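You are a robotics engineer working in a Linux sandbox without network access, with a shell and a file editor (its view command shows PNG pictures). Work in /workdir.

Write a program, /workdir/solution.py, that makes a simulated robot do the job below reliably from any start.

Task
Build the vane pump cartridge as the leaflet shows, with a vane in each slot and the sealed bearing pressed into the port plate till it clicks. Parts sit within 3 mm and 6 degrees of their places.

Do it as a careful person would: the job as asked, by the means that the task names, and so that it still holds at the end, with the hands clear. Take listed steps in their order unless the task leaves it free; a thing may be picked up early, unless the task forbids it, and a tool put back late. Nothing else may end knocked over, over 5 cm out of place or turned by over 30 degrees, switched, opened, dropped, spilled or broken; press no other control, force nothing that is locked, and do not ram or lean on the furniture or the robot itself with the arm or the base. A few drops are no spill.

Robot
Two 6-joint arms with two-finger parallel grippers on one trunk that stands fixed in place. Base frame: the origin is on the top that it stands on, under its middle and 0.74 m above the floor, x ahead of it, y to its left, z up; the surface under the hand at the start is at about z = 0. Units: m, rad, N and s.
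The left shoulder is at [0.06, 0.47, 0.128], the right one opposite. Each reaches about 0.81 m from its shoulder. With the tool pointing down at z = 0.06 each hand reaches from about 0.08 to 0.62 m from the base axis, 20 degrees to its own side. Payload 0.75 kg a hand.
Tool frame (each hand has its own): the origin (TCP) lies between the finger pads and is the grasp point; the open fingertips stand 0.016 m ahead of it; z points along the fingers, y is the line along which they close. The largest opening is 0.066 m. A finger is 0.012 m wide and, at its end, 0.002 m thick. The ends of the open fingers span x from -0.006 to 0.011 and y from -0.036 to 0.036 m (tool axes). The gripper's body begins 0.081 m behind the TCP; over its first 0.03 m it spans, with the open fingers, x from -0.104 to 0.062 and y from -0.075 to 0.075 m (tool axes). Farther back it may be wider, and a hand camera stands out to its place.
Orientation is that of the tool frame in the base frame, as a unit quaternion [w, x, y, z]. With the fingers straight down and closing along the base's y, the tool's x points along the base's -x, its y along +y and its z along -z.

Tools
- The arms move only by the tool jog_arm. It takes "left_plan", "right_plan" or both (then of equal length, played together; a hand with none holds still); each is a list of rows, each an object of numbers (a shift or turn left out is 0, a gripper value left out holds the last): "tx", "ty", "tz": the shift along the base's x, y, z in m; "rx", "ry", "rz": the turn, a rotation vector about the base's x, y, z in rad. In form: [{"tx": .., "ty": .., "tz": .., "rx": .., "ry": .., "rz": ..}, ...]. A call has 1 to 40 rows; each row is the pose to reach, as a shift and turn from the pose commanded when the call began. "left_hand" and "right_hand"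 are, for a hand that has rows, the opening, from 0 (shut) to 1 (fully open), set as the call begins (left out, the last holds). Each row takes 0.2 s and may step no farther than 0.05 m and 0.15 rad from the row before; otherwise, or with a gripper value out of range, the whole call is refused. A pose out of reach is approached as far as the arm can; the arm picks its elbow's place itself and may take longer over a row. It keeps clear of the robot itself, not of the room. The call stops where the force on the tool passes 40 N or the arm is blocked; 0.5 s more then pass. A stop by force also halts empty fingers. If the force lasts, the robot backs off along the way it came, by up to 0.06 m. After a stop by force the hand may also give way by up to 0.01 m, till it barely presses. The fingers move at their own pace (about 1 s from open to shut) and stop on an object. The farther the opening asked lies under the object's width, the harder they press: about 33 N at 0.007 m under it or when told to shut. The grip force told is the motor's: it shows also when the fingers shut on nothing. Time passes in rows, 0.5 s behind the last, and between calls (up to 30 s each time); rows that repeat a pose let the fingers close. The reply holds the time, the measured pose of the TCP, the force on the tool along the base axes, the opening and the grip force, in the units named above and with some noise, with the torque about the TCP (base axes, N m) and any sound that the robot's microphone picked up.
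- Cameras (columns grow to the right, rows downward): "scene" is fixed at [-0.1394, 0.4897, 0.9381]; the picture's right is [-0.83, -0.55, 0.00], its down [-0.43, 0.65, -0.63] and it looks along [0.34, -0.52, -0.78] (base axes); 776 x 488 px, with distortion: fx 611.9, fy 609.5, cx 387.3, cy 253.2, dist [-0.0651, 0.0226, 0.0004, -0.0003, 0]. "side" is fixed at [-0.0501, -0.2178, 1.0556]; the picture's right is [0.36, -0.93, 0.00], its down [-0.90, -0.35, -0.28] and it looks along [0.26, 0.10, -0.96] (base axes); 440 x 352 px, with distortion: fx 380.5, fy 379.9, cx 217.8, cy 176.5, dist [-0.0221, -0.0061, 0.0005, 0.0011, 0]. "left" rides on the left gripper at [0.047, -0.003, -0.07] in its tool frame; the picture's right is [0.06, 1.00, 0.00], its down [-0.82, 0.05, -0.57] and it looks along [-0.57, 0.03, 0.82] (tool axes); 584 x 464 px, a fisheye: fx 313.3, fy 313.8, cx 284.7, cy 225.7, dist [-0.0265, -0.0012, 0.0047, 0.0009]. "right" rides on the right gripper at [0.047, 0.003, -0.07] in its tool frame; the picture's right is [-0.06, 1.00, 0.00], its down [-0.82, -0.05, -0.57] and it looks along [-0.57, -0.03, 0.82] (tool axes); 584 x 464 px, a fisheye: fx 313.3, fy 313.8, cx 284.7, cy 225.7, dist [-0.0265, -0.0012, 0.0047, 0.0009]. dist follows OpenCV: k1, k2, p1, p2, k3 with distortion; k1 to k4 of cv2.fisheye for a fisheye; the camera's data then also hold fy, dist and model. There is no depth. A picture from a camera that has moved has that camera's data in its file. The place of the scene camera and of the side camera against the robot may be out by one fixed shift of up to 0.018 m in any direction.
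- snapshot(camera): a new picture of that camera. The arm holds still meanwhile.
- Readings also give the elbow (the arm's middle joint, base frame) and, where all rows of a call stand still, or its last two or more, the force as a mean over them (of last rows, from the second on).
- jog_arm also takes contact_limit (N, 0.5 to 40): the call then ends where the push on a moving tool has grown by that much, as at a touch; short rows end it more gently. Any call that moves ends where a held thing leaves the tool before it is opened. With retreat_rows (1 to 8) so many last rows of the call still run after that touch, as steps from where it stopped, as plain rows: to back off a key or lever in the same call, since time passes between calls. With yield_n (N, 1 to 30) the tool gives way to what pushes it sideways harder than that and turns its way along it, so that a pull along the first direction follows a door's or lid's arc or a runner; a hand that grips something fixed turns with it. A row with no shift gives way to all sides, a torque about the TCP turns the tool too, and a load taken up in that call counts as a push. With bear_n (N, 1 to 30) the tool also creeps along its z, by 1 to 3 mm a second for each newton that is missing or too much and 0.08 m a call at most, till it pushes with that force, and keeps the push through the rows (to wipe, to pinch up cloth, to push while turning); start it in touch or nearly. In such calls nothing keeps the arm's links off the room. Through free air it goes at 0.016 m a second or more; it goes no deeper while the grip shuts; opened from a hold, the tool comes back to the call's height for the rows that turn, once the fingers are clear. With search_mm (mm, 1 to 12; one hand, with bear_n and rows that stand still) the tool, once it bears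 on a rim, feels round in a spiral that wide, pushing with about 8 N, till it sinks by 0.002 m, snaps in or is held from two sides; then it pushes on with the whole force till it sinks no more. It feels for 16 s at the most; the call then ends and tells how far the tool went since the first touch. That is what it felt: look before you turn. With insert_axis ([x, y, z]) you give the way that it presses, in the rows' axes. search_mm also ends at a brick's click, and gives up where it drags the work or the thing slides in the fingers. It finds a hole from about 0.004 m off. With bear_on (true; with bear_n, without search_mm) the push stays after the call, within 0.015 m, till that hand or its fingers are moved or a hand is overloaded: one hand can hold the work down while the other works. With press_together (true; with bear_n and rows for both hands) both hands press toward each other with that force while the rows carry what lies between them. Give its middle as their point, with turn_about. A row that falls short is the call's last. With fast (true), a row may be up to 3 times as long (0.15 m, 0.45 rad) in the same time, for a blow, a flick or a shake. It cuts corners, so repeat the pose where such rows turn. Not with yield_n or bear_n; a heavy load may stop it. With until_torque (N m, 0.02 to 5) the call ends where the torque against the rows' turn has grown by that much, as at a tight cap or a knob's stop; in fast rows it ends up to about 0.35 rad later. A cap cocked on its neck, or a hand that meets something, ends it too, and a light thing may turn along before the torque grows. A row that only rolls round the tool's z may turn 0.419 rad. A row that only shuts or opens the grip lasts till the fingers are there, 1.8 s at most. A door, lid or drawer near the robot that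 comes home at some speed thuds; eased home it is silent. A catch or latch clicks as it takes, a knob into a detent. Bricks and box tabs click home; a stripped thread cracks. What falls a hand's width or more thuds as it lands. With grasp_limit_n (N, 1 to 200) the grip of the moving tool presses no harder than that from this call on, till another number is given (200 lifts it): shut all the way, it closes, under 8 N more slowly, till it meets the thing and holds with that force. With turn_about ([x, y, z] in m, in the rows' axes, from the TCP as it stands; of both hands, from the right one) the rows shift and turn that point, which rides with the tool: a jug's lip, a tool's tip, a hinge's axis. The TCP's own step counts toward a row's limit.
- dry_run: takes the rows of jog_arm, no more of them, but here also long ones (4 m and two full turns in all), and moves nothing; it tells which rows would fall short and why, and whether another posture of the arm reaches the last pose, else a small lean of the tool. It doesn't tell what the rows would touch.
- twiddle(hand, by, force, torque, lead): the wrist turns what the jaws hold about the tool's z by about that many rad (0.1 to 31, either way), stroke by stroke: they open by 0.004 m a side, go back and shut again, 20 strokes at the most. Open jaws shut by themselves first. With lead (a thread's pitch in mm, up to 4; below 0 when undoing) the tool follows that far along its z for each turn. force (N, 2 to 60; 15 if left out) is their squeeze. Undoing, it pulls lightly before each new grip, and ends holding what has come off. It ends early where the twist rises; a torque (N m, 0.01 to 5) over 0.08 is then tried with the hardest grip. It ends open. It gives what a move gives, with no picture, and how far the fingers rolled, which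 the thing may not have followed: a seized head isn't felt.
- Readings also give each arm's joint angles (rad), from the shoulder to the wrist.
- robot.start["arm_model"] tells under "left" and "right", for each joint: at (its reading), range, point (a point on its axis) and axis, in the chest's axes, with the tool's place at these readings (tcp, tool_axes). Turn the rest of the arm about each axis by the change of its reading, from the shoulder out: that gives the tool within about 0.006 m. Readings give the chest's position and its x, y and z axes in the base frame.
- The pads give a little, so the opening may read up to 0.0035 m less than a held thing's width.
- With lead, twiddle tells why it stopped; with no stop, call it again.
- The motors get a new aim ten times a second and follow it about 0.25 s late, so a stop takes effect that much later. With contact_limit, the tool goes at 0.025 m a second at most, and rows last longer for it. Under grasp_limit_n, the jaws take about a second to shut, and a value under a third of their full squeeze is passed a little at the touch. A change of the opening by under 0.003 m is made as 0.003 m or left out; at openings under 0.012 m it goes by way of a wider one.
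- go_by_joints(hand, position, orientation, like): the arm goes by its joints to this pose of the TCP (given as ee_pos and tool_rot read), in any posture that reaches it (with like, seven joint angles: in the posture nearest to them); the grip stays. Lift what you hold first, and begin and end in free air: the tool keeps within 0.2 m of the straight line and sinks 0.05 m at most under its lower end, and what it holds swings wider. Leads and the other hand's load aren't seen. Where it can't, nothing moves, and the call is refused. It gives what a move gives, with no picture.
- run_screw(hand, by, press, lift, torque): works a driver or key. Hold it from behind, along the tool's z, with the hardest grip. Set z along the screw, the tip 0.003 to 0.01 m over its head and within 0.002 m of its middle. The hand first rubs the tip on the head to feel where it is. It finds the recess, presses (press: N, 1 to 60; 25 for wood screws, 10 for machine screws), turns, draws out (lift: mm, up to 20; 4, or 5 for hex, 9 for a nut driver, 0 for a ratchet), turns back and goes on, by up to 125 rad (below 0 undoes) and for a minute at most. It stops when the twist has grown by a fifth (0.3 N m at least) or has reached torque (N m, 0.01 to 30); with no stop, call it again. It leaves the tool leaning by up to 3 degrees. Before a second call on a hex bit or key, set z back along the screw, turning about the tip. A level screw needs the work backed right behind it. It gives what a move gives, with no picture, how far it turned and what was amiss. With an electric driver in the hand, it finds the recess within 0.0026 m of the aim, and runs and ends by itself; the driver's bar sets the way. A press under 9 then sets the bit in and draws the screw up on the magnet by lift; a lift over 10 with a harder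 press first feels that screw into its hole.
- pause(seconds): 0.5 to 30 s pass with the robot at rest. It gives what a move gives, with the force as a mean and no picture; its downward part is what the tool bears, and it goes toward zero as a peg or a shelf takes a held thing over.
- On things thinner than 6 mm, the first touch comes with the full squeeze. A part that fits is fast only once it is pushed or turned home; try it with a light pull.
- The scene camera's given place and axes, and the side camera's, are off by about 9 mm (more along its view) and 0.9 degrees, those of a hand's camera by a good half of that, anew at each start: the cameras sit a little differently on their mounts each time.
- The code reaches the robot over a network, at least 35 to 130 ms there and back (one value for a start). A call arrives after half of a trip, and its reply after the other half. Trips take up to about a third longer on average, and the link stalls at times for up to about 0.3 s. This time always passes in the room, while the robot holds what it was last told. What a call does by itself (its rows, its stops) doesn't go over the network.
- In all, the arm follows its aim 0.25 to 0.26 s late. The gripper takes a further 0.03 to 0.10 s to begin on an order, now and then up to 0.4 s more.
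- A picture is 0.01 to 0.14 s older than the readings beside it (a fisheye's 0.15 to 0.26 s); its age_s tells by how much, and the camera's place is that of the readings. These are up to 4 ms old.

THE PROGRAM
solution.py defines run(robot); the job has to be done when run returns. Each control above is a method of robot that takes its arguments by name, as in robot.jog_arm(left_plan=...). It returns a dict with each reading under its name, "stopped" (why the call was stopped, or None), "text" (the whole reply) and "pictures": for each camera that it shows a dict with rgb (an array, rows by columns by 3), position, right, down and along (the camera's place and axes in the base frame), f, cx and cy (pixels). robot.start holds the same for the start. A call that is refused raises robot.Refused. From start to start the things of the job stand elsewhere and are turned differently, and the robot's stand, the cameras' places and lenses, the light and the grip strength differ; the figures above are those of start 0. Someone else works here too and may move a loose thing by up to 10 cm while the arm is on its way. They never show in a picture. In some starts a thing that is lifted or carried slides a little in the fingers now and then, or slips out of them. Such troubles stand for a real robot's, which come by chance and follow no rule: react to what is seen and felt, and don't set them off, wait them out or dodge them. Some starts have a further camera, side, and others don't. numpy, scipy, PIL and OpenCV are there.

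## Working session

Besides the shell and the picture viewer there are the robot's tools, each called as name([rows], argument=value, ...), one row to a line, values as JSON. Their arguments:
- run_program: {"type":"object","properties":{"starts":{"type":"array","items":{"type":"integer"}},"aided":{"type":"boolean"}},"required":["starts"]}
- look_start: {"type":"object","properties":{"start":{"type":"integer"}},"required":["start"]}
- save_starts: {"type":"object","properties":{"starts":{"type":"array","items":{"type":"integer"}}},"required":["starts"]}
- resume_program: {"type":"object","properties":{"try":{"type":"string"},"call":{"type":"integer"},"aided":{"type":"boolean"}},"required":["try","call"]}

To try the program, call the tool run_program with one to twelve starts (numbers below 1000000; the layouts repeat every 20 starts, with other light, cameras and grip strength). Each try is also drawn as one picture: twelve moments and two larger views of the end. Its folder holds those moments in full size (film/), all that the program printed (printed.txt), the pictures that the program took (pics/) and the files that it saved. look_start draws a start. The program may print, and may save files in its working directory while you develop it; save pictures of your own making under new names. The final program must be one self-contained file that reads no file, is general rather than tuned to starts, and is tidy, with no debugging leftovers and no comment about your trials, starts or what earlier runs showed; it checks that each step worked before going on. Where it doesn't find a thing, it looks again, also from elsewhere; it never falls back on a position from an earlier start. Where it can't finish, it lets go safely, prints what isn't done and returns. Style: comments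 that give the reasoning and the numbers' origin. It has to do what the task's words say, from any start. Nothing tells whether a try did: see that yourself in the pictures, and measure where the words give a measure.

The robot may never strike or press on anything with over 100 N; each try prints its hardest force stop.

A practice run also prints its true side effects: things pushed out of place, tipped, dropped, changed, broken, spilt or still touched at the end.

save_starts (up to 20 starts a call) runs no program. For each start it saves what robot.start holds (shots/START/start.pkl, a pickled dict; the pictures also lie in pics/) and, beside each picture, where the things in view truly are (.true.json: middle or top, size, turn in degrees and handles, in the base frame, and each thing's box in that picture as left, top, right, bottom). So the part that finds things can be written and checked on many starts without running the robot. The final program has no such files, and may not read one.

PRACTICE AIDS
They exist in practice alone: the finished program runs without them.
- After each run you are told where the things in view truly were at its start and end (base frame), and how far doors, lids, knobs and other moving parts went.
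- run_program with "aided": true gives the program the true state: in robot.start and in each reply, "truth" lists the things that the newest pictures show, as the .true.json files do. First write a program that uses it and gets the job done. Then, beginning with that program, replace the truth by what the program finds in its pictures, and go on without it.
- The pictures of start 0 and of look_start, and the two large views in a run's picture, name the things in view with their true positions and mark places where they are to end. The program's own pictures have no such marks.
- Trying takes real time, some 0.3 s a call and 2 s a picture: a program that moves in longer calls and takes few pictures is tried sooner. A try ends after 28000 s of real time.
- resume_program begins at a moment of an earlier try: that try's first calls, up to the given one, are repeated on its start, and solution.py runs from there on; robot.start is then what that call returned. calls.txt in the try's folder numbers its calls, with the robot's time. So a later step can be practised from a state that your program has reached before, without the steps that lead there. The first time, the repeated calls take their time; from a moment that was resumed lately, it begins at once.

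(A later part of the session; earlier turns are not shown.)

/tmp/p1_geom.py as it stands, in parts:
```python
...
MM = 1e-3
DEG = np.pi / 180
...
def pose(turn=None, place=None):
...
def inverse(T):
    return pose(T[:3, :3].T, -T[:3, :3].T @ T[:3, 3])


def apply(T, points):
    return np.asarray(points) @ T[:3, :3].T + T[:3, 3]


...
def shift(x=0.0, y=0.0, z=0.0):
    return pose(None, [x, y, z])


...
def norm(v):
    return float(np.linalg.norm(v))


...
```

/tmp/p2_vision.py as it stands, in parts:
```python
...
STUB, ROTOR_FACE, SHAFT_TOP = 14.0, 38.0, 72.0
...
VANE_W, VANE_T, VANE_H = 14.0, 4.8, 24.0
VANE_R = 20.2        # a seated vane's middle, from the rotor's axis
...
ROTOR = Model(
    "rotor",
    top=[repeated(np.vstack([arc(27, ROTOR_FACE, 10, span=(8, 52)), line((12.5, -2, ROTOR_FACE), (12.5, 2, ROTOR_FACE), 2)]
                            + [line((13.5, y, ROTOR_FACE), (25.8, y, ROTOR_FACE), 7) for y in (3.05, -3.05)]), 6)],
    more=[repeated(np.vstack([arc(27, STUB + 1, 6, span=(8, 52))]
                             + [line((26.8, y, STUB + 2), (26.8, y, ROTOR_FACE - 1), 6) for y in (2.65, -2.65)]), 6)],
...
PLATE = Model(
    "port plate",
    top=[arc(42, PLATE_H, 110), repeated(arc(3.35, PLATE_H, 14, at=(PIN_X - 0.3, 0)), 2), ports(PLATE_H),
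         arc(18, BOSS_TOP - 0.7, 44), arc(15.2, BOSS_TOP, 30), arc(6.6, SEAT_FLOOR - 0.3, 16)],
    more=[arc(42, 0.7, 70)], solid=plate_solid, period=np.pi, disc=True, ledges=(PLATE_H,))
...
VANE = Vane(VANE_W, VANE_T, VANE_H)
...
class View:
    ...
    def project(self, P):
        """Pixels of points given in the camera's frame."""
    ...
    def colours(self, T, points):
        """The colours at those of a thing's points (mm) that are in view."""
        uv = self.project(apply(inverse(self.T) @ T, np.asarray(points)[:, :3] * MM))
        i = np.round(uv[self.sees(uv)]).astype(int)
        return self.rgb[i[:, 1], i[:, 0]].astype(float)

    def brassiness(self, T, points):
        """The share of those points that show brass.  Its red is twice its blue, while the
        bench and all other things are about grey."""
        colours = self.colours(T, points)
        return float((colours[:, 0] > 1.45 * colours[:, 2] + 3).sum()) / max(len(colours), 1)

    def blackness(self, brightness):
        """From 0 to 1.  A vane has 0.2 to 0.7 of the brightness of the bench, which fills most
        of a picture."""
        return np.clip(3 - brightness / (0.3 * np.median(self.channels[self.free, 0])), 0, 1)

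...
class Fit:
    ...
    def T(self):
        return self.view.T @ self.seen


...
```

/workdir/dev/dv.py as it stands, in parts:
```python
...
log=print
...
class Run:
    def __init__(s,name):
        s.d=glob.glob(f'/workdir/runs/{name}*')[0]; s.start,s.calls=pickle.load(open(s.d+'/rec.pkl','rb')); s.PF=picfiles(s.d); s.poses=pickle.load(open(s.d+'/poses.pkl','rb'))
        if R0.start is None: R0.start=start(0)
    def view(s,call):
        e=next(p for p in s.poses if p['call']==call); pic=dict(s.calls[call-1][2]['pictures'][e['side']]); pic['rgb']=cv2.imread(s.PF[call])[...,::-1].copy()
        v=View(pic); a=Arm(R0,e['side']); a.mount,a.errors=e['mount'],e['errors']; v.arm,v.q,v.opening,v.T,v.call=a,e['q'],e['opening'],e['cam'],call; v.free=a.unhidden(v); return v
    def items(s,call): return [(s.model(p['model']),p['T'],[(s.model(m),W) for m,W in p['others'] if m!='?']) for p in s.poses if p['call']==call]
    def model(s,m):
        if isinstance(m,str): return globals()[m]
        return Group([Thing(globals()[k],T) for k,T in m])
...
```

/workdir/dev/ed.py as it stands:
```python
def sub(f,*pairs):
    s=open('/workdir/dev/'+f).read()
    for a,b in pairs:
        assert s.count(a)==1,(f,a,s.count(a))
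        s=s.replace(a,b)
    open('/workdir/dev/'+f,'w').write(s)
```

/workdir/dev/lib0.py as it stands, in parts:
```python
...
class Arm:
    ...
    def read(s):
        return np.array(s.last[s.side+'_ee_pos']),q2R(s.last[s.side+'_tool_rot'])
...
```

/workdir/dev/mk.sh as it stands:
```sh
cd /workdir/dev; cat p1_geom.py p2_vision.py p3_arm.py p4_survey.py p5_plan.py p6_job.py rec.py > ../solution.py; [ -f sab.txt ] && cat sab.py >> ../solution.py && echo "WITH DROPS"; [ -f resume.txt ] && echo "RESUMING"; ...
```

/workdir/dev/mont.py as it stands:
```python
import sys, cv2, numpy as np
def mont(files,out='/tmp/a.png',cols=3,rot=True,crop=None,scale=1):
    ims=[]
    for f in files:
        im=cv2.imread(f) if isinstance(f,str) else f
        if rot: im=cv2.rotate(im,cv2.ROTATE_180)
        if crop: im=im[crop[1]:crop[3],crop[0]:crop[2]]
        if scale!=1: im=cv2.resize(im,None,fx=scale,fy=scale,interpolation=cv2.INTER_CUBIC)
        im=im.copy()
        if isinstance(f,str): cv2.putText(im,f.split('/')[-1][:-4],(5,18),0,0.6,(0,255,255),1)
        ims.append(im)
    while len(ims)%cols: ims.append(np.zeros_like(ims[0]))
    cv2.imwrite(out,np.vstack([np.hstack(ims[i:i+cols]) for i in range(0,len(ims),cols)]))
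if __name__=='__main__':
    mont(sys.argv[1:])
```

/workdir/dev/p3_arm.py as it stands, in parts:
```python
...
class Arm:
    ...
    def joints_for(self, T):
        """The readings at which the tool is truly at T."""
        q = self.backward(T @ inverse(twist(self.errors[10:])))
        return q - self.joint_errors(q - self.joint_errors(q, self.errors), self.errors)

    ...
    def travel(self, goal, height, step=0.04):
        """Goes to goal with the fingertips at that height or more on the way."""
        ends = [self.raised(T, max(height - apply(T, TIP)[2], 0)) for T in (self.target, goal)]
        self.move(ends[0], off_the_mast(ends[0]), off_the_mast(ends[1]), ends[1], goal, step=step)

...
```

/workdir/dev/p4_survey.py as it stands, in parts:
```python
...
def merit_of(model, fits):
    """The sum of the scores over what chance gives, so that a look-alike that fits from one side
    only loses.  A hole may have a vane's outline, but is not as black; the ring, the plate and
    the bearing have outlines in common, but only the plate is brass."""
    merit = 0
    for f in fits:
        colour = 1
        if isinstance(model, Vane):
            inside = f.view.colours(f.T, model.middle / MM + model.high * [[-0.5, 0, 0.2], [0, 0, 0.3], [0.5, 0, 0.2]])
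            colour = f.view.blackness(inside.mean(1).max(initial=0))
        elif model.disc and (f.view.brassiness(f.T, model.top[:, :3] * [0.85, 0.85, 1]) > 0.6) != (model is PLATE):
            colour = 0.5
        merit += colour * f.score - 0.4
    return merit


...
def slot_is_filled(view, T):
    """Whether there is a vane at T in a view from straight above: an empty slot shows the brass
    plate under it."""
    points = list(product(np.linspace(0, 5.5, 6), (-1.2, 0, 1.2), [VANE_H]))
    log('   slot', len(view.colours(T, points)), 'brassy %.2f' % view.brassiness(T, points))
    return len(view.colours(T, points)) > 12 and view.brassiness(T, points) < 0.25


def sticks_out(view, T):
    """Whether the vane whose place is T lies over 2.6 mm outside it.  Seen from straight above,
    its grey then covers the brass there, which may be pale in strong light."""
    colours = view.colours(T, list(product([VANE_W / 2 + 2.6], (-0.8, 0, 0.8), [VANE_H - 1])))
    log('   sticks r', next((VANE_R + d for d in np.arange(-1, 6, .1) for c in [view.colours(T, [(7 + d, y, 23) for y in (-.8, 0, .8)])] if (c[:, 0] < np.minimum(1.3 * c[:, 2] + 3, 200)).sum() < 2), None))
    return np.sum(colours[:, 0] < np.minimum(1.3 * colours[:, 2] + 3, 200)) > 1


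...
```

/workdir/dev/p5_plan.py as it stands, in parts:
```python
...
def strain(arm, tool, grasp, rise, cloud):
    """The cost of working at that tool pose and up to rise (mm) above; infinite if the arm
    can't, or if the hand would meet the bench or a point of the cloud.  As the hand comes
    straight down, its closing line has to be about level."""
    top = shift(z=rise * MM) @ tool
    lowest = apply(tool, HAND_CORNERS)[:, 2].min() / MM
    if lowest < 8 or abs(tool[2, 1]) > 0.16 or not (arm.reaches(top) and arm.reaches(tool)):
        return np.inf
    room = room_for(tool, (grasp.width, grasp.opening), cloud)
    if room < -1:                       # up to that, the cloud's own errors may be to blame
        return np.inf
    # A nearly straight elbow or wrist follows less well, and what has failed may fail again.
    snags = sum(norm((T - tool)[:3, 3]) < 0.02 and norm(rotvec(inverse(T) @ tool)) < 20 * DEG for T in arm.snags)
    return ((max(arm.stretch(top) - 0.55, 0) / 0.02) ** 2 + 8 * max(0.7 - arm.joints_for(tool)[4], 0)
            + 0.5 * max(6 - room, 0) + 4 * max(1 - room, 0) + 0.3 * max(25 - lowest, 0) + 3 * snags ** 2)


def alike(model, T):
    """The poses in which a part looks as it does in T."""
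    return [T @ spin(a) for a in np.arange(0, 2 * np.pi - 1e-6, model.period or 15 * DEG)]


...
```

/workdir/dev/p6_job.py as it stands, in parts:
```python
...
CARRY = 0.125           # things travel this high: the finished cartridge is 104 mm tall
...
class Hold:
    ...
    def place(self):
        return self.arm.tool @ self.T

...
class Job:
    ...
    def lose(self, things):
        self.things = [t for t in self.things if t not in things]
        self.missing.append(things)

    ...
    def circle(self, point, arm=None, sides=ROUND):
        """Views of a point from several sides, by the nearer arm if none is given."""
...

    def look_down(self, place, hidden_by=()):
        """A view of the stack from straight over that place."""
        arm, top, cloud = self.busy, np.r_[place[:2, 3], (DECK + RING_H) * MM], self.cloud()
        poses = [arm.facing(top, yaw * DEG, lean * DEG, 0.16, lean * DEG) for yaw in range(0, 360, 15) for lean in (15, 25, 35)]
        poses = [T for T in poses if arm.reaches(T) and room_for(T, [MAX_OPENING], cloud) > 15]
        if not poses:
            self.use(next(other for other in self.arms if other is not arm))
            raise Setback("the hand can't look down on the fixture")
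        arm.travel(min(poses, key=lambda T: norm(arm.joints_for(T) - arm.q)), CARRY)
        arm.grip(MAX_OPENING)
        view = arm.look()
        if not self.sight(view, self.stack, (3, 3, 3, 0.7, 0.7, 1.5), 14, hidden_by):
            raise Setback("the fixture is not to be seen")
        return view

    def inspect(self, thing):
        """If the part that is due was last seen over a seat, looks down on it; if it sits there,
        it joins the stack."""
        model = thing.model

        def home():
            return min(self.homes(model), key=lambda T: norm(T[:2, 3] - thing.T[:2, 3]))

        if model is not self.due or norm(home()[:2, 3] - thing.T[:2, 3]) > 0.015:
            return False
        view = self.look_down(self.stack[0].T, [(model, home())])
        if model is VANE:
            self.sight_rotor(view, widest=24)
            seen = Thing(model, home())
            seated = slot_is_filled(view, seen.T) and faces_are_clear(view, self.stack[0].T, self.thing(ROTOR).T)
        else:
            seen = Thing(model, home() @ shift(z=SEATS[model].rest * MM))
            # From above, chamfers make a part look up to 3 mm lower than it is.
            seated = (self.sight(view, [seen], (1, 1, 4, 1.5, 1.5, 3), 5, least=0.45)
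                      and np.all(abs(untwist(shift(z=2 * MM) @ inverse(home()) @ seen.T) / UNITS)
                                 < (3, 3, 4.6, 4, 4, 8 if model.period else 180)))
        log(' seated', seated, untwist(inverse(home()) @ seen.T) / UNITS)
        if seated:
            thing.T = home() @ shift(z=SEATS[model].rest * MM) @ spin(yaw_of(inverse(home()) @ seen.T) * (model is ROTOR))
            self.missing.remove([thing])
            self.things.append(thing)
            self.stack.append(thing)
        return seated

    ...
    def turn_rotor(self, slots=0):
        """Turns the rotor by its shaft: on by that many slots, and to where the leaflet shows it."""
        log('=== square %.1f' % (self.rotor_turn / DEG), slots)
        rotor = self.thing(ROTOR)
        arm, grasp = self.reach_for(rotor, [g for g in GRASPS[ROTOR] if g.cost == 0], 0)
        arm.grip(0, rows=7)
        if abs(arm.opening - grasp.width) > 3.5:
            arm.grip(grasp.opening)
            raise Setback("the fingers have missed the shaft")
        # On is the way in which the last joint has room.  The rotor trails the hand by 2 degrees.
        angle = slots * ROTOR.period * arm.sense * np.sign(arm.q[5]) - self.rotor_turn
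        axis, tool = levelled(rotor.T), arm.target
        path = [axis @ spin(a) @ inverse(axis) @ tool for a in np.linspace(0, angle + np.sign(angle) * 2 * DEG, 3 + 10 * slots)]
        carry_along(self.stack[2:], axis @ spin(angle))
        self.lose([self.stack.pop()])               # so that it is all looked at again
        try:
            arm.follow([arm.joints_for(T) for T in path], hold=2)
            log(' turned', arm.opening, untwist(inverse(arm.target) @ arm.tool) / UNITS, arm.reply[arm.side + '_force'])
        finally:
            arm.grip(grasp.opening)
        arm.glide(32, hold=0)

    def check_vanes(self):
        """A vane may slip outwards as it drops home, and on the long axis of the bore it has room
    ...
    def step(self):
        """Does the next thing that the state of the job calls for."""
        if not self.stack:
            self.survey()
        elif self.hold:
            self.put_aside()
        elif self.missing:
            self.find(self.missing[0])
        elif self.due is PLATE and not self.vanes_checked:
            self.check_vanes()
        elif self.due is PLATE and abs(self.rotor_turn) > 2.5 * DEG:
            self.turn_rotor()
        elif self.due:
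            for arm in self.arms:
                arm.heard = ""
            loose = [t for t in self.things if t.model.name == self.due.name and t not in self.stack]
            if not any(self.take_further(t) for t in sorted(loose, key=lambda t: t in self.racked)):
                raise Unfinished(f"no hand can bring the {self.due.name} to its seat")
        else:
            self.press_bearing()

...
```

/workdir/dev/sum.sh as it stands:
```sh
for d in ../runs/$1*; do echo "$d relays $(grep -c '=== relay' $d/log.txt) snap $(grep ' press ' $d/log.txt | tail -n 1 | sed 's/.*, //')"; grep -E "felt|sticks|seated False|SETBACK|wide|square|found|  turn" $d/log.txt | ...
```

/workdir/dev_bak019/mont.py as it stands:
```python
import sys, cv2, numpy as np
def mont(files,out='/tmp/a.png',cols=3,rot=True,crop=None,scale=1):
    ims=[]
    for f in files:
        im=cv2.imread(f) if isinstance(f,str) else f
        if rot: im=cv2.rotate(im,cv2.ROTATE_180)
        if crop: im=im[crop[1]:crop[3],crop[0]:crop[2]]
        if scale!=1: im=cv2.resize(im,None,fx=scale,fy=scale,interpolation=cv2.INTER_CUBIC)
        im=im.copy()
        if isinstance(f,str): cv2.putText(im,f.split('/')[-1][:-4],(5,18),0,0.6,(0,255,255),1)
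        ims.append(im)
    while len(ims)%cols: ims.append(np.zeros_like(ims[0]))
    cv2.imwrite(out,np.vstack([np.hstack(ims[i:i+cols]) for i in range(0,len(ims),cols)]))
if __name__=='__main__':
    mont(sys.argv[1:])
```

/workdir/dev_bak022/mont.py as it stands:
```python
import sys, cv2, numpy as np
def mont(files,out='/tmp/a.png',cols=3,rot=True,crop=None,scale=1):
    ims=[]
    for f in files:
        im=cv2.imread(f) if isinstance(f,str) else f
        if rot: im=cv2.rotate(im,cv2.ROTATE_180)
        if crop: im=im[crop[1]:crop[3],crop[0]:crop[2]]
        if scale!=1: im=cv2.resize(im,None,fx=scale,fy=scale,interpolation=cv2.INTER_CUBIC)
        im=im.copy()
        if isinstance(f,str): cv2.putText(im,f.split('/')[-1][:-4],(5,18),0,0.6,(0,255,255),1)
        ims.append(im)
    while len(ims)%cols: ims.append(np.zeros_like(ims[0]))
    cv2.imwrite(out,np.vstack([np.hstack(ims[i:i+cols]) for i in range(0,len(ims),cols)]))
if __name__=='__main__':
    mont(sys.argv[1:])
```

View /tmp/b.png

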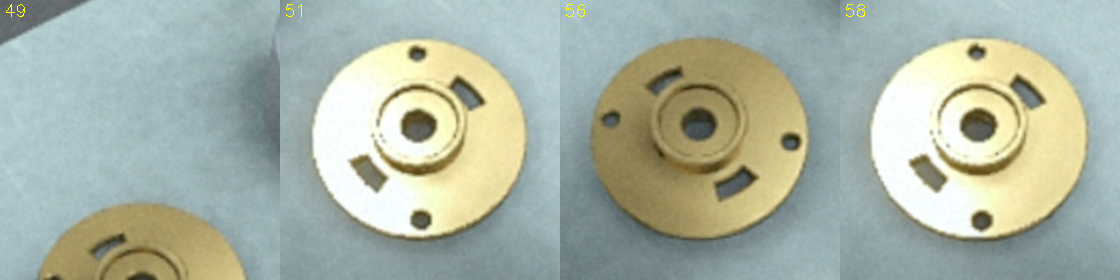

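```bash
cd /workdir/dev; cat > t62.py <<'EOF'
from dv import *
import sys
from collections import defaultdict
res=defaultdict(list); slots=defaultdict(list)
for d in sorted(glob.glob('/workdir/runs/0[3-5]*')):
    if not os.path.exists(d+'/poses.pkl') or not os.path.exists(d+'/rec.pkl'): continue
    if int(os.path.basename(d)[:3]) not in (34,37,44,50,51): continue
    R=Run(os.path.basename(d))
    txt=open(d+'/log.txt').read()
    slotcalls=[int(l[1:l.index(']')]) for l in txt.splitlines() if '   slot ' in l]
    seen=set()
    for p in R.poses:
        m=p['model']
        if isinstance(m,str) and m in('PLATE','RING','BEARING','ROTOR') and p['T'][2,3]<.012 and (p['call'],m) not in seen:
            seen.add((p['call'],m)); v=R.view(p['call']); M=globals()[m]
            c=v.colours(p['T'],M.top[:,:3]*[.85,.85,1])
            if len(c)<30: continue
            brass=c[:,0]>1.45*c[:,2]+3
            res[m].append((brass.mean(),brass.sum()/max((brass|(c[:,0]<235)).sum(),1),(brass|(c[:,0]<235)).mean()))
    for k,call in enumerate(slotcalls[:6]):
        it=[i for i in R.items(call) if i[0] is ROTOR]
        if not it: continue
        v=R.view(call); T=it[-1][1]
        S=[]
        for W in alike(ROTOR,T):
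            c=v.colours(W@shift(VANE_R*MM,0,STUB*MM),list(product(np.linspace(0,5.5,6),(-1.2,0,1.2),[VANE_H])))
            if len(c)<13: continue
            brass=c[:,0]>1.45*c[:,2]+3
            S.append((brass.mean(),(brass|(c[:,0]>=200)).mean(),np.percentile(c[:,0],80)))
        if len(S)==6:
            S.sort(key=lambda s:s[1]); slots['full']+=[(*s,d[-8:],call) for s in S[:k+1]]; slots['empty']+=[(*s,d[-8:],call) for s in S[k+1:]]
for m,a in res.items():
    a=np.array(a); print(m,len(a),'old',np.percentile(a[:,0],[0,1,5,50,100]),'new',np.percentile(a[:,1],[0,1,5,50,100]),'telling',a[:,2].min())
for k,a in slots.items():
    b=np.array([s[:3] for s in a]); print(k,len(b),'old',np.percentile(b[:,0],[0,1,5,50,95,99,100]),'new',np.percentile(b[:,1],[0,1,5,50,95,99,100]),'red',np.percentile(b[:,2],[0,50,99,100]))
print(sorted(slots['empty'])[:6]); print(sorted(slots['full'],key=lambda s:-s[1])[:4])
EOF
time python3 t62.py
```

```text
RING 96 old [0.   0.   0.   0.   0.01] new [0.   0.   0.   0.   0.01] telling 0.618421052631579
ROTOR 122 old [0. 0. 0. 0. 0.] new [0. 0. 0. 0. 0.] telling 0.5512820512820513
PLATE 146 old [0.11 0.26 0.38 0.87 1.  ] new [0.12 0.37 0.63 0.9  1.  ] telling 0.4053030303030303
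BEARING 115 old [0. 0. 0. 0. 0.] new [0. 0. 0. 0. 0.] telling 0.6
full 588 old [0.   0.   0.   0.   0.   0.06 0.11] new [0.   0.   0.   0.   0.   0.06 0.11] red [ 16.   103.   168.08 192.6 ]
empty 420 old [0.   0.   0.   0.83 1.   1.   1.  ] new [0.   0.   0.22 1.   1.   1.   1.  ] red [ 10. 213. 255. 255.]
[(np.float64(0.0), np.float64(0.0), np.float64(11.0), 'start243', 181), (np.float64(0.0), np.float64(0.0), np.float64(28.6), 'start101', 163), (np.float64(0.0), np.float64(0.0), np.float64(34.6), '_start87', 140), (np.float64(0.0), np.float64(0.0), np.float64(58.6), '_start89', 138), (np.float64(0.0), np.float64(0.0), np.float64(104.0), 'start269', 155), (np.float64(0.0), np.float64(0.0), np.float64(113.0), 'start285', 199)]
[(np.float64(0.1111111111111111), np.float64(0.1111111111111111), np.float64(67.0), '_start93', 285), (np.float64(0.1111111111111111), np.float64(0.1111111111111111), np.float64(89.0), 'start212', 136), (np.float64(0.1111111111111111), np.float64(0.1111111111111111), np.float64(78.80000000000001), 'start247', 243), (np.float64(0.05555555555555555), np.float64(0.05555555555555555), np.float64(118.6), '_start83', 271)]
real	0m13.865s
user	0m12.071s
sys	0m1.229s
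```

```bash
cd /workdir/dev; cat > t63.py <<'EOF'
from dv import *
ims=[]
for name,call in (('050_start243',181),('044_start101',163),('037_start87',140),('037_start89',138),('050_start269',155),('051_start285',199)):
    R=Run(name); v=R.view(call); T=[i for i in R.items(call) if i[0] is ROTOR][-1][1]
    sc=4; im=cv2.resize(v.rgb[...,::-1],None,fx=sc,fy=sc,interpolation=cv2.INTER_CUBIC)
    for W in alike(ROTOR,T):
        uv=v.project(apply(inverse(v.T)@W@shift(VANE_R*MM,0,STUB*MM),np.array(list(product(np.linspace(0,5.5,6),(-1.2,0,1.2),[VANE_H])))*MM))
        for p in uv: cv2.circle(im,tuple(np.round((p+.5)*sc-.5).astype(int)),1,(0,0,255),-1)
    c=np.round(v.project(apply(inverse(v.T)@T,[0,0,.038]))*sc).astype(int); H=290
    im=cv2.copyMakeBorder(im,H,H,H,H,cv2.BORDER_CONSTANT)[c[1]:c[1]+2*H,c[0]:c[0]+2*H]
    ims.append(cv2.resize(im,None,fx=.7,fy=.7,interpolation=cv2.INTER_AREA))
    print(name,[l for l in open(R.d+'/log.txt') if l.startswith(f'[{call}]    slot')])
cv2.imwrite('/tmp/a.png',np.vstack([np.hstack(ims[:3]),np.hstack(ims[3:])]))
EOF
python3 t63.py
```

```text
050_start243 ['[181]    slot 18 brassy 0.00\n']
044_start101 ['[163]    slot 18 brassy 0.00\n']
037_start87 ['[140]    slot 18 brassy 0.00\n']
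037_start89 ['[138]    slot 18 brassy 0.00\n']
050_start269 ['[155]    slot 18 brassy 0.00\n']
051_start285 ['[199]    slot 18 brassy 0.00\n']
```

View /tmp/a.png

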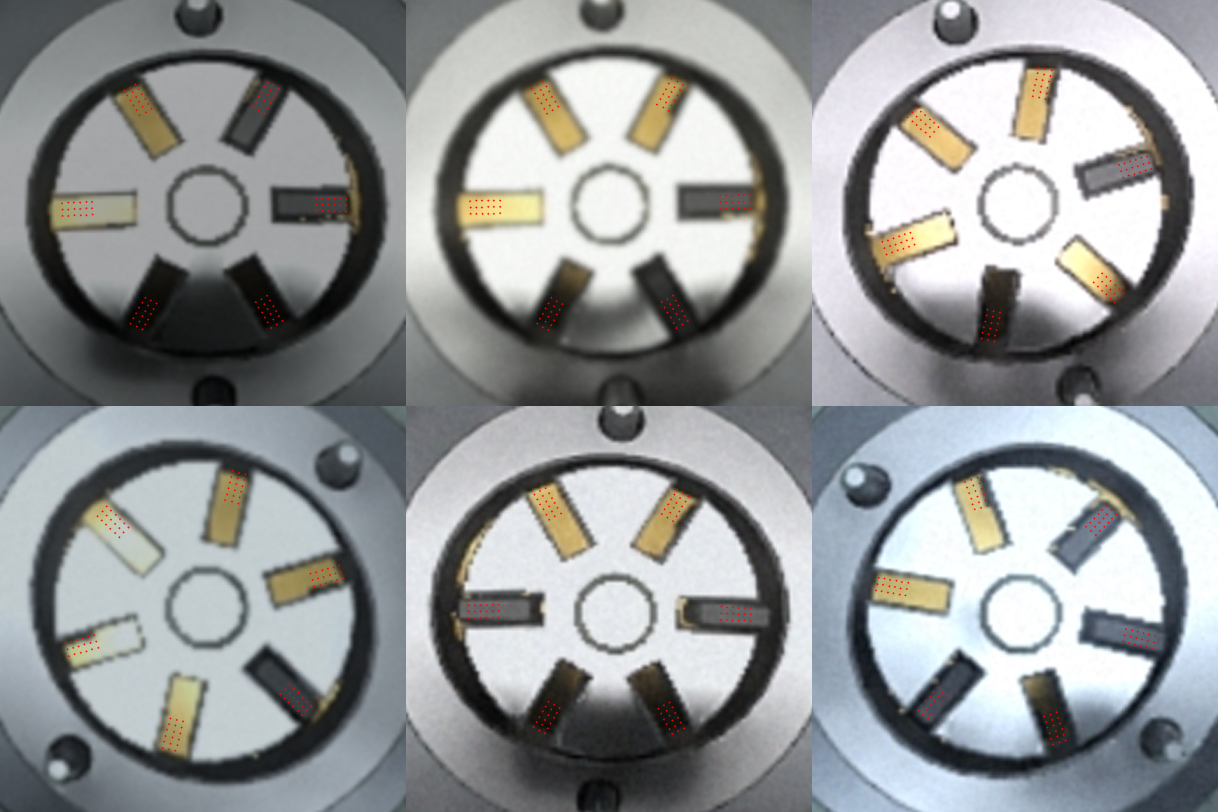

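```bash
cd /workdir/dev; cat > t64.py <<'EOF'
from dv import *
from collections import defaultdict
slots=defaultdict(list); whites=[]
for d in sorted(glob.glob('/workdir/runs/0[3-5]*')):
    if not os.path.exists(d+'/poses.pkl') or not os.path.exists(d+'/rec.pkl'): continue
    if int(os.path.basename(d)[:3]) not in (34,37,44,50,51): continue
    R=Run(os.path.basename(d)); txt=open(d+'/log.txt').read()
    slotcalls=[int(l[1:l.index(']')]) for l in txt.splitlines() if '   slot ' in l]
    known=[]
    for k,call in list(enumerate(slotcalls[:6])):
        it=[i for i in R.items(call) if i[0] is ROTOR]
        if not it: continue
        v=R.view(call); T=it[-1][1]; white=np.percentile(v.rgb[v.free,0],99.5); whites.append(white)
        vanes=[W for m,W in it[-1][2] if m is VANE]
        S=[]
        for W in alike(ROTOR,T):
            H=W@shift(VANE_R*MM,0,STUB*MM)
            c=v.colours(H,list(product(np.linspace(0,5.5,6),(-1.2,0,1.2),[VANE_H])))
            if len(c)<13: continue
            grey=c[:,0]<np.minimum(1.35*c[:,2]+3,.8*white)
            x=(v.T@inverse(v.arm.mount))[:2,0]; side=W[:2,0]@x/norm(x)
            S.append((grey.mean(),side,np.median(c[:,0])/white,any(norm((H-V)[:2,3])<.008 for V in vanes),d[-8:],call))
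        slots['full']+=[s for s in S if s[3]]
        rest=sorted([s for s in S if not s[3]],key=lambda s:(-s[0],-s[2]))
        if len(S)==6 and len(vanes)==k: slots['empty']+=rest[1:]
print('white',np.percentile(whites,[0,1,5,50]))
F=np.array([s[:3] for s in slots['full']]); E=np.array([s[:3] for s in slots['empty']])
for lo,hi in ((-1,-.9),(-.9,-.7),(-.7,-.5),(-.5,-.3),(-.3,0),(0,.5),(.5,1.01)):
    f=F[(F[:,1]>=lo)&(F[:,1]<hi)]; e=E[(E[:,1]>=lo)&(E[:,1]<hi)]
    print(lo,hi,'full',len(f),np.sort(f[:,0])[:3],'red',f[:,2].max().round(2),'empty',len(e),np.sort(e[:,0])[-5:])
EOF
python3 t64.py
```

```text
white [158.   163.67 214.45 253.5 ]Traceback (most recent call last):
  File "/workdir/dev/t64.py", line 29, in <module>
    f=F[(F[:,1]>=lo)&(F[:,1]<hi)]; e=E[(E[:,1]>=lo)&(E[:,1]<hi)]
                                        ~^^^^^
IndexError: too many indices for array: array is 1-dimensional, but 2 were indexed
```

```bash
cd /workdir/dev; python3 - <<'EOF'
import re
s=open('t64.py').read()
s=s.replace("if len(S)==6 and len(vanes)==k: slots['empty']+=rest[1:]","if len(S)==6: slots['empty']+=rest[k+1-sum(s[3] for s in S):]")
s=s.replace("vanes=[W for m,W in it[-1][2] if m is VANE]","vanes=[W for m,W in it[-1][2] if m is VANE and W[2,3]>.04]+[W for i in R.items(call) for m,W in i[2] if m is VANE and W[2,3]>.04]")
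open('t64.py','w').write(s)
EOF
python3 t64.py
```

```text
white [158.   163.67 214.45 253.5 ]
-1 -0.9 full 72 [0.83 0.94 0.94] red 0.45 empty 53 [0.44 0.5  0.67 0.83 1.  ]
-0.9 -0.7 full 56 [0.89 0.94 1.  ] red 0.44 empty 71 [0.83 0.83 0.89 0.94 1.  ]
-0.7 -0.5 full 59 [0.89 0.94 0.94] red 0.56 empty 25 [0.17 0.17 0.17 0.22 0.44]
-0.5 -0.3 full 36 [1. 1. 1.] red 0.53 empty 16 [0.   0.06 0.11 0.11 0.22]
-0.3 0 full 67 [0.94 0.94 1.  ] red 0.62 empty 49 [0.33 0.33 0.33 0.39 0.44]
0 0.5 full 96 [0.94 0.94 0.94] red 0.66 empty 72 [0.11 0.17 0.17 0.17 0.17]
0.5 1.01 full 202 [0.83 0.94 0.94] red 0.69 empty 134 [0.33 0.39 0.39 0.39 0.44]
```

```bash
cd /workdir/dev; cat > /tmp/e.py <<'EOF'
from ed import sub
sub('p2_vision.py',
('''    def blackness(self, brightness):''',
'''    def greyness(self, T, points):
        """The share of those points that are as grey as a vane's top: no brass, and not as
        near to the picture's white as brass comes in a glare."""
        red, _, blue = self.colours(T, points).T
        white = np.percentile(self.rgb[self.free, 0], 99.5)
        return float((red < np.minimum(1.33 * blue + 3, 0.79 * white)).sum()) / len(points)

    def blackness(self, brightness):'''))
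sub('p4_survey.py',
('''    only loses.  A hole may have a vane's outline, but is not as black; the ring, the plate and
    the bearing have outlines in common, but only the plate is brass."""''',
'''    only loses.  A hole may have a vane's outline, but is not as black; the ring, the plate and
    the bearing have outlines in common, but only the plate is brass, where it doesn't glare."""'''),
('''        elif model.disc and (f.view.brassiness(f.T, model.top[:, :3] * [0.85, 0.85, 1]) > 0.6) != (model is PLATE):
            colour = 0.5
''','''        elif model.disc:
            brass = f.view.brassiness(f.T, model.top[:, :3] * [0.85, 0.85, 1])
            colour = 1 if (brass > 0.2 if model is PLATE else brass < 0.6) else 0.5
'''),
('''    plate under it."""
    points = list(product(np.linspace(0, 5.5, 6), (-1.2, 0, 1.2), [VANE_H]))
    log('   slot', len(view.colours(T, points)), 'brassy %.2f' % view.brassiness(T, points))
    return len(view.colours(T, points)) > 12 and view.brassiness(T, points) < 0.25
''','''    plate under it, and is less than half grey."""
    points = list(product(np.linspace(0, 5.5, 6), (-1.2, 0, 1.2), [VANE_H]))
    log('   slot', len(view.colours(T, points)), 'grey %.2f' % view.greyness(T, points))
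    return view.greyness(T, points) > 0.62
'''),
('''    its grey then covers the brass there, which may be pale in strong light."""
    colours = view.colours(T, list(product([VANE_W / 2 + 2.6], (-0.8, 0, 0.8), [VANE_H - 1])))
    log('   sticks r', next((VANE_R + d for d in np.arange(-1, 6, .1) for c in [view.colours(T, [(7 + d, y, 23) for y in (-.8, 0, .8)])] if (c[:, 0] < np.minimum(1.3 * c[:, 2] + 3, 200)).sum() < 2), None))
    return np.sum(colours[:, 0] < np.minimum(1.3 * colours[:, 2] + 3, 200)) > 1
''','''    its grey then covers the brass there."""
    log('   sticks r', next((round(VANE_R + d, 1) for d in np.arange(-1, 6, .1) if view.greyness(T, [(7 + d, y, 23) for y in (-.8, 0, .8)]) < .5), None))
    return view.greyness(T, [(VANE_W / 2 + 2.6, y, VANE_H - 1) for y in (-0.8, 0, 0.8)]) > 0.5
'''))
sub('p6_job.py',
('''    def look_down(self, place, hidden_by=()):
        """A view of the stack from straight over that place."""''',
'''    def look_down(self, place, hidden_by=(), lit=(0, 0)):
        """A view of the stack from straight over that place.  The metal mirrors the black hand,
        which therefore keeps off the side that is to be lit."""'''),
('''        arm.travel(min(poses, key=lambda T: norm(arm.joints_for(T) - arm.q)), CARRY)
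''','''        arm.travel(min(poses, key=lambda T: (T[:2, 0] @ lit < -0.45, norm(arm.joints_for(T) - arm.q))), CARRY)
'''),
('''        view = self.look_down(self.stack[0].T, [(model, home())])
''','''        view = self.look_down(self.stack[0].T, [(model, home())], lit=home()[:2, 0] * (model is VANE))
'''))
sub('p5_plan.py',
('''    # A nearly straight elbow or wrist follows less well, and what has failed may fail again.
''','''    # A nearly straight elbow or wrist follows less well, as does the last joint near its stop;
    # and what has failed may fail again.
    q = arm.joints_for(tool)
'''),
('''8 * max(0.7 - arm.joints_for(tool)[4], 0)
''','''8 * max(0.7 - q[4], 0) + 12 * max(abs(q[5]) - 2.83, 0)
'''))
EOF
PYTHONPATH=. python3 /tmp/e.py; sh mk.sh; cat t57.py
```

```text
from dv import *
import sys
ims=[]
for name in sys.argv[1:]:
  for d in sorted(glob.glob(f'/workdir/runs/{name}*')):
    R=Run(d.split('/')[-1]); calls=[int(l.split(']')[0][1:]) for l in open(R.d+'/log.txt') if '   sticks' in l]
    for c in calls:
        v=R.view(c); T=[t for m,t,_ in R.items(c) if m is ROTOR][-1]
        T=pose(None,T[:3,3]); x,y=np.meshgrid(np.arange(-18,18,.2),np.arange(36,-36,-.2))
        P=np.dstack([x,y,np.full_like(x,ROTOR_FACE)])*MM
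        uv=v.project(apply(inverse(v.T)@T,P)).astype(np.float32)
        im=cv2.remap(v.rgb[...,::-1],uv[...,0],uv[...,1],cv2.INTER_CUBIC)
        im=(255*(im/255.)**.7).astype(np.uint8)
        for r in (13,27,30):
            for a in np.arange(0,360,4)*DEG:
                if abs(r*np.cos(a))<17: im[int(180+5*r*np.sin(a)),int(90+5*r*np.cos(a))]=(0,0,255)
        cv2.putText(im,f'{d[-3:]} {c}',(2,14),0,.5,(0,255,255)); ims.append(im)
while len(ims)>8 and len(ims)%8: ims.append(ims[0]*0)
cv2.imwrite('/tmp/a.png',np.vstack([np.hstack(ims[i:i+8]) for i in range(0,len(ims),8)]))
```

```bash
cd /workdir/dev; grep -E "slot|square|  rotor" ../runs/051_start247/log.txt | awk -F'[][]' '$2>295' | cut -c1-150; cat > t65.py <<'EOF'
from dv import *
import sys
# last overhead views (slot calls after the sixth vane)
ims=[]
for name in sys.argv[1:]:
  for d in sorted(glob.glob(f'/workdir/runs/{name}*')):
    R=Run(d.split('/')[-1]); calls=[int(l.split(']')[0][1:]) for l in open(R.d+'/log.txt') if '   slot ' in l][5:]
    if len(calls)<2: continue
    for c in calls:
        v=R.view(c); T=[t for m,t,_ in R.items(c) if m is ROTOR][-1]
        T=pose(None,T[:3,3]); x,y=np.meshgrid(np.arange(-36,36,.25),np.arange(36,-36,-.25))
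        P=np.dstack([x,y,np.full_like(x,ROTOR_FACE)])*MM
        uv=v.project(apply(inverse(v.T)@T,P)).astype(np.float32)
        im=cv2.remap(v.rgb[...,::-1],uv[...,0],uv[...,1],cv2.INTER_CUBIC)
        im=(255*(im/255.)**.7).astype(np.uint8)
        for r in (13,16,30):
            for a in np.arange(0,360,4)*DEG: im[int(144+4*r*np.sin(a)),int(144+4*r*np.cos(a))]=(0,0,255)
        cv2.putText(im,f'{d[-3:]} {c}',(2,14),0,.5,(0,255,255)); ims.append(im)
while len(ims)%4: ims.append(ims[0]*0)
cv2.imwrite('/tmp/a.png',np.vstack([np.hstack(ims[i:i+4]) for i in range(0,len(ims),4)]))
EOF
python3 t65.py 051_start247 044_start101 050_start269 050_start217
```

```text
[296]   rotor ['0.46', '0.43', '0.33'] n 91 [-0.04 -0.07 -0.02  0.05 -0.02  0.03]
[304]   rotor ['0.85', '0.75', '0.70', '0.43', '0.47', '0.45', '0.45', '0.31', '0.34'] n 180 [ 0.25  0.01 -0.   -0.15 -0.71 -0.54]
[304]    slot 18 brassy 0.00
[307]   rotor ['0.89', '0.73', '0.82'] n 242 [-0.16 -0.13 -0.02 -0.04  0.15  0.78]
[307] === square 0.7 2
[321]   rotor ['0.44', '0.84', '0.43', '0.84', '0.40', '0.58', '0.35', '0.44', '0.28'] n 182 [ 0.47 -0.06 -0.   -0.31 -0.49 -9.74]
[321]    slot 18 brassy 0.00
[324]   rotor ['0.89', '0.72', '0.87'] n 246 [ 0.01  0.36 -0.1   0.12  0.04  1.13]
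[327]   rotor ['0.88', '0.73', '0.74'] n 227 [ 0.03 -0.24 -0.02  0.26  0.33 -0.89]
[327] === square -9.5 0
[341]   rotor ['0.87', '0.85', '0.41', '0.75', '0.46', '0.44', '0.37', '0.41', '0.29'] n 181 [ 0.14 -0.24  0.05  0.15  0.26 -3.64]
[341]    slot 18 brassy 0.00
[341] === square -3.6 0
[355]   rotor ['0.82', '0.80', '0.42', '0.44', '0.46', '0.44', '0.38', '0.41', '0.29'] n 182 [-0.28 -0.1   0.02 -0.23  0.44 -2.29]
[355]    slot 18 brassy 0.00
```

View /tmp/a.png

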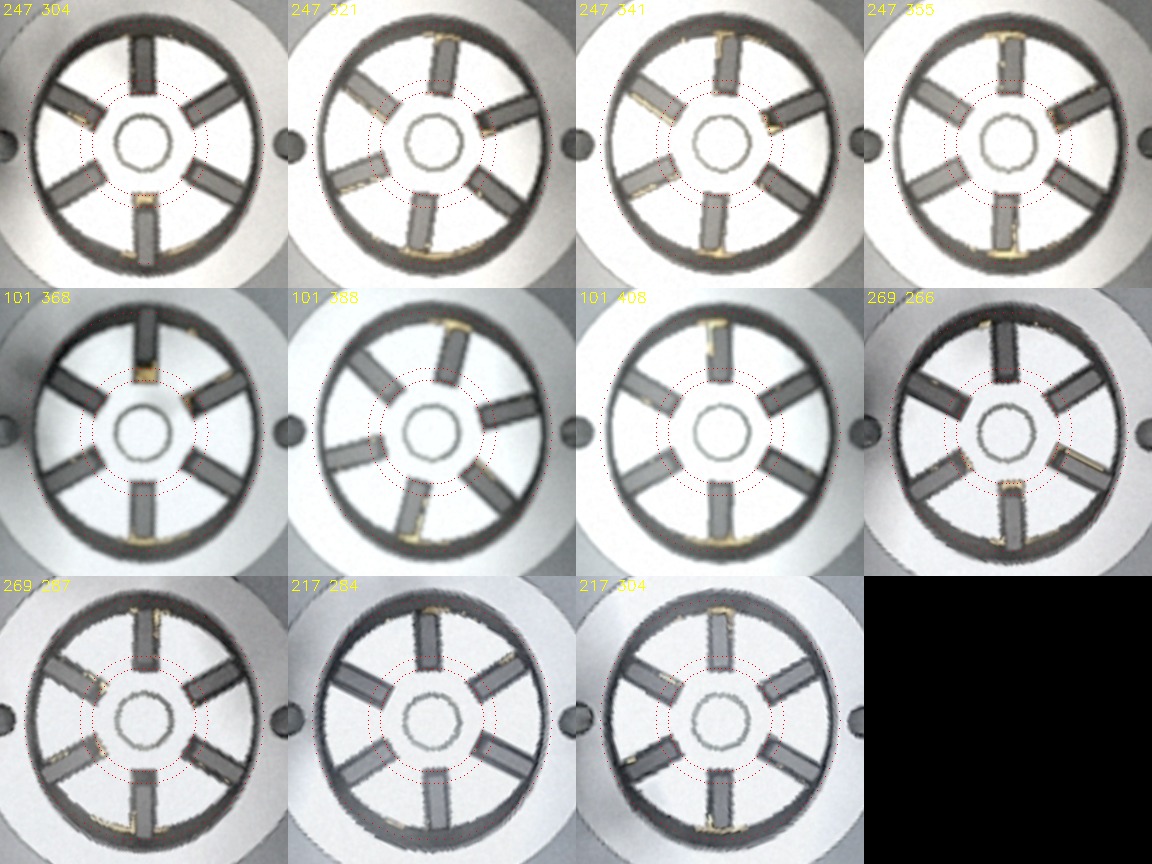

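```bash
cd /workdir/dev; cat > /tmp/e.py <<'EOF'
from ed import sub
sub('p6_job.py',
('''        elif self.due is PLATE and not self.vanes_checked:
            self.check_vanes()
        elif self.due is PLATE and abs(self.rotor_turn) > 2.5 * DEG:
            self.turn_rotor()
''','''        elif self.due is PLATE and abs(self.rotor_turn) > 2.5 * DEG:
            self.turn_rotor()
        elif self.due is PLATE and not self.vanes_checked:
            self.check_vanes()
'''),
('''        self.lose([self.stack.pop()])               # so that it is all looked at again
''','''        self.lose([self.stack.pop()])               # so that it is all looked at again
        self.vanes_checked = False
'''))
EOF
PYTHONPATH=. python3 /tmp/e.py; sh mk.sh
```

```text
(no output)
```

run_program(starts=[273,218,256,234,226,210])

```text
start 273: the program ran to its end; ended at 824 s after 379 calls; force stops 0; side effects: none; picture: runs/052_start273/film.png
truly, at the start (base frame, m): cam ring middle [0.05, 0.214, 0.012], turned 153.0 degrees; slotted rotor middle [0.285, 0.34, 0.033], turned 176.0 degrees; carbon vane middle [0.073, -0.085, 0.016], turned 22.0 degrees; carbon vane middle [0.085, -0.115, 0.016], turned 22.0 degrees; carbon vane middle [0.097, -0.144, 0.016], turned 22.0 degrees; carbon vane middle [0.108, -0.174, 0.016], turned 22.0 degrees; carbon vane middle [0.12, -0.204, 0.016], turned 22.0 degrees; carbon vane middle [0.132, -0.233, 0.016], turned 22.0 degrees; port plate middle [0.377, 0.037, 0.01], turned -81.0 degrees; sealed bearing middle [0.35, -0.086, 0.005], turned 86.0 degrees; vane rack middle [0.102, -0.159, 0.006], turned -68.0 degrees; rotor block middle [0.305, 0.255, 0.008], turned -100.0 degrees; leaflet middle [0.622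, 0.119, 0.133], turned -89.0 degrees
truly, at the end (base frame, m): cam ring middle [0.235, 0.05, 0.058], turned -91.0 degrees; slotted rotor middle [0.235, 0.05, 0.068], turned 151.0 degrees; carbon vane middle [0.218, 0.06, 0.058], turned 151.0 degrees; port plate middle [0.235, 0.05, 0.08], turned -90.0 degrees; sealed bearing middle [0.235, 0.05, 0.09], turned -127.0 degrees; rotor block middle [0.305, 0.255, 0.008], turned -100.0 degrees
Done: all parts are seen in their seats, and the bearing has clicked home.

start 218: the program ran to its end; ended at 904 s after 408 calls; force stops 0; side effects: none; picture: runs/052_start218/film.png
truly, at the start (base frame, m): cam ring middle [0.44, 0.198, 0.012], turned 39.0 degrees; slotted rotor middle [0.136, 0.137, 0.036], turned 123.0 degrees; carbon vane middle [0.159, -0.005, 0.016], turned 25.0 degrees; carbon vane middle [0.173, -0.034, 0.016], turned 25.0 degrees; carbon vane middle [0.186, -0.063, 0.016], turned 25.0 degrees; carbon vane middle [0.2, -0.092, 0.016], turned 25.0 degrees; carbon vane middle [0.213, -0.121, 0.016], turned 25.0 degrees; carbon vane middle [0.226, -0.15, 0.016], turned 25.0 degrees; port plate middle [0.423, -0.022, 0.01], turned -23.0 degrees; sealed bearing middle [0.146, 0.065, 0.005], turned -82.0 degrees; vane rack middle [0.193, -0.078, 0.006], turned -65.0 degrees; rotor block middle [0.32, 0.435, 0.008], turned -90.0 degrees; leaflet middle [0.639, 0.13, 0.133], turned -97.0 degrees
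truly, at the end (base frame, m): cam ring middle [0.285, 0.15, 0.058], turned 90.0 degrees; slotted rotor middle [0.285, 0.15, 0.068], turned -30.0 degrees; port plate middle [0.285, 0.15, 0.08], turned 90.0 degrees; sealed bearing middle [0.285, 0.15, 0.09], turned 95.0 degrees; rotor block middle [0.32, 0.435, 0.008], turned -90.0 degrees
Done: all parts are seen in their seats, and the bearing has clicked home.

start 256: the program ran to its end; ended at 426 s after 175 calls; force stops 0; side effects: none; picture: runs/052_start256/film.png
truly, at the start (base frame, m): cam ring middle [0.15, 0.052, 0.012], turned -90.0 degrees; slotted rotor middle [0.442, 0.298, 0.036], turned 55.0 degrees; carbon vane middle [0.291, -0.001, 0.016], turned -17.0 degrees; carbon vane middle [0.282, -0.032, 0.016], turned -17.0 degrees; carbon vane middle [0.273, -0.062, 0.016], turned -17.0 degrees; carbon vane middle [0.263, -0.093, 0.016], turned -17.0 degrees; carbon vane middle [0.254, -0.124, 0.016], turned -17.0 degrees; carbon vane middle [0.245, -0.154, 0.016], turned -17.0 degrees; port plate middle [0.41, -0.117, 0.01], turned 8.0 degrees; sealed bearing middle [0.442, 0.015, 0.005], turned -137.0 degrees; vane rack middle [0.268, -0.078, 0.006], turned -107.0 degrees; leaflet middle [0.626, 0.023, 0.133], turned -88.0 degrees; rotor block middle [0.32, 0.435, 0.008], turned -90.0 degrees
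truly, at the end (base frame, m): cam ring middle [0.236, 0.155, 0.047], turned 152.0 degrees; slotted rotor middle [0.442, 0.298, 0.036], turned 55.0 degrees; carbon vane middle [0.291, -0.001, 0.016], turned -17.0 degrees; carbon vane middle [0.282, -0.032, 0.016], turned -17.0 degrees; carbon vane middle [0.273, -0.062, 0.016], turned -17.0 degrees; carbon vane middle [0.263, -0.093, 0.016], turned -17.0 degrees; carbon vane middle [0.254, -0.124, 0.016], turned -17.0 degrees; carbon vane middle [0.245, -0.154, 0.016], turned -17.0 degrees; port plate middle [0.41, -0.117, 0.01], turned 8.0 degrees; sealed bearing middle [0.442, 0.015, 0.005], turned -137.0 degrees; rotor block middle [0.32, 0.435, 0.008], turned -90.0 degrees
Setback: stopped in row 26 (left hand): the held thing left the tool; the commanded pose is now the measured one
Not done, as the cam ring is nowhere to be seen.  Not fitted: {'cam ring': 1, 'rotor': 1, 'vane': 6, 'port plate': 1, 'bearing': 1}.  The bearing is not pressed home.

start 234: the program ran to its end; ended at 840 s after 378 calls; force stops 0; side effects: none; picture: runs/052_start234/film.png
truly, at the start (base frame, m): cam ring middle [0.422, 0.156, 0.012], turned -159.0 degrees; slotted rotor middle [0.224, 0.258, 0.036], turned -172.0 degrees; carbon vane middle [0.108, -0.037, 0.016], turned 26.0 degrees; carbon vane middle [0.122, -0.066, 0.016], turned 26.0 degrees; carbon vane middle [0.136, -0.095, 0.016], turned 26.0 degrees; carbon vane middle [0.15, -0.124, 0.016], turned 26.0 degrees; carbon vane middle [0.164, -0.152, 0.016], turned 26.0 degrees; carbon vane middle [0.178, -0.181, 0.016], turned 26.0 degrees; port plate middle [0.385, -0.084, 0.01], turned -85.0 degrees; sealed bearing middle [0.289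, -0.29, 0.005], turned 79.0 degrees; leaflet middle [0.63, 0.134, 0.133], turned -80.0 degrees; rotor block middle [0.32, 0.335, 0.008], turned -90.0 degrees; vane rack middle [0.143, -0.109, 0.006], turned -64.0 degrees
truly, at the end (base frame, m): cam ring middle [0.285, 0.05, 0.058], turned 90.0 degrees; slotted rotor middle [0.285, 0.05, 0.068], turned -29.0 degrees; port plate middle [0.285, 0.05, 0.08], turned -90.0 degrees; sealed bearing middle [0.285, 0.05, 0.09], turned 62.0 degrees; rotor block middle [0.32, 0.335, 0.008], turned -90.0 degrees
Done: all parts are seen in their seats, and the bearing has clicked home.

start 226: the program ran to its end; ended at 963 s after 430 calls; force stops 0; side effects: none; picture: runs/052_start226/film.png
truly, at the start (base frame, m): cam ring middle [0.158, 0.119, 0.012], turned -27.0 degrees; slotted rotor middle [0.397, 0.204, 0.036], turned 27.0 degrees; carbon vane middle [0.167, -0.051, 0.016], turned -13.0 degrees; carbon vane middle [0.16, -0.082, 0.016], turned -13.0 degrees; carbon vane middle [0.153, -0.113, 0.016], turned -13.0 degrees; carbon vane middle [0.145, -0.144, 0.016], turned -13.0 degrees; carbon vane middle [0.138, -0.176, 0.016], turned -13.0 degrees; carbon vane middle [0.13, -0.207, 0.016], turned -13.0 degrees; port plate middle [0.376, -0.136, 0.01], turned -17.0 degrees; sealed bearing middle [0.416, 0.06, 0.005], turned -137.0 degrees; vane rack middle [0.149, -0.129, 0.006], turned -103.0 degrees; leaflet middle [0.605, 0.182, 0.133], turned -75.0 degrees; rotor block middle [0.32, 0.335, 0.008], turned -90.0 degrees
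truly, at the end (base frame, m): cam ring middle [0.285, 0.05, 0.058], turned -90.0 degrees; slotted rotor middle [0.285, 0.05, 0.068], turned 30.0 degrees; carbon vane middle [0.268, 0.06, 0.058], turned -31.0 degrees; port plate middle [0.285, 0.05, 0.08], turned -90.0 degrees; sealed bearing middle [0.285, 0.05, 0.09], turned -145.0 degrees; rotor block middle [0.32, 0.335, 0.008], turned -90.0 degrees
Setback: the bearing is not where it was
Done: all parts are seen in their seats, and the bearing has clicked home.

start 210: the program ran to its end; ended at 983 s after 441 calls; force stops 0; side effects: none; picture: runs/052_start210/film.png
truly, at the start (base frame, m): cam ring middle [0.388, 0.205, 0.012], turned 62.0 degrees; slotted rotor middle [0.157, 0.076, 0.036], turned -25.0 degrees; carbon vane middle [0.236, -0.087, 0.016], turned -11.0 degrees; carbon vane middle [0.231, -0.118, 0.016], turned -11.0 degrees; carbon vane middle [0.225, -0.15, 0.016], turned -11.0 degrees; carbon vane middle [0.219, -0.181, 0.016], turned -11.0 degrees; carbon vane middle [0.213, -0.212, 0.016], turned -11.0 degrees; carbon vane middle [0.207, -0.244, 0.016], turned -11.0 degrees; port plate middle [0.107, -0.105, 0.01], turned -131.0 degrees; sealed bearing middle [0.273, -0.357, 0.005], turned 76.0 degrees; vane rack middle [0.222, -0.165, 0.006], turned -101.0 degrees; leaflet middle [0.649, -0.042, 0.133], turned -85.0 degrees; rotor block middle [0.32, 0.335, 0.008], turned -90.0 degrees
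truly, at the end (base frame, m): cam ring middle [0.285, 0.05, 0.058], turned 90.0 degrees; slotted rotor middle [0.285, 0.05, 0.068], turned -87.0 degrees; port plate middle [0.285, 0.05, 0.08], turned 90.0 degrees; sealed bearing middle [0.285, 0.05, 0.09], turned -99.0 degrees; rotor block middle [0.32, 0.335, 0.008], turned -90.0 degrees; vane rack middle [0.219, -0.168, 0.006], turned -101.0 degrees
Done: all parts are seen in their seats, and the bearing has clicked home.
```

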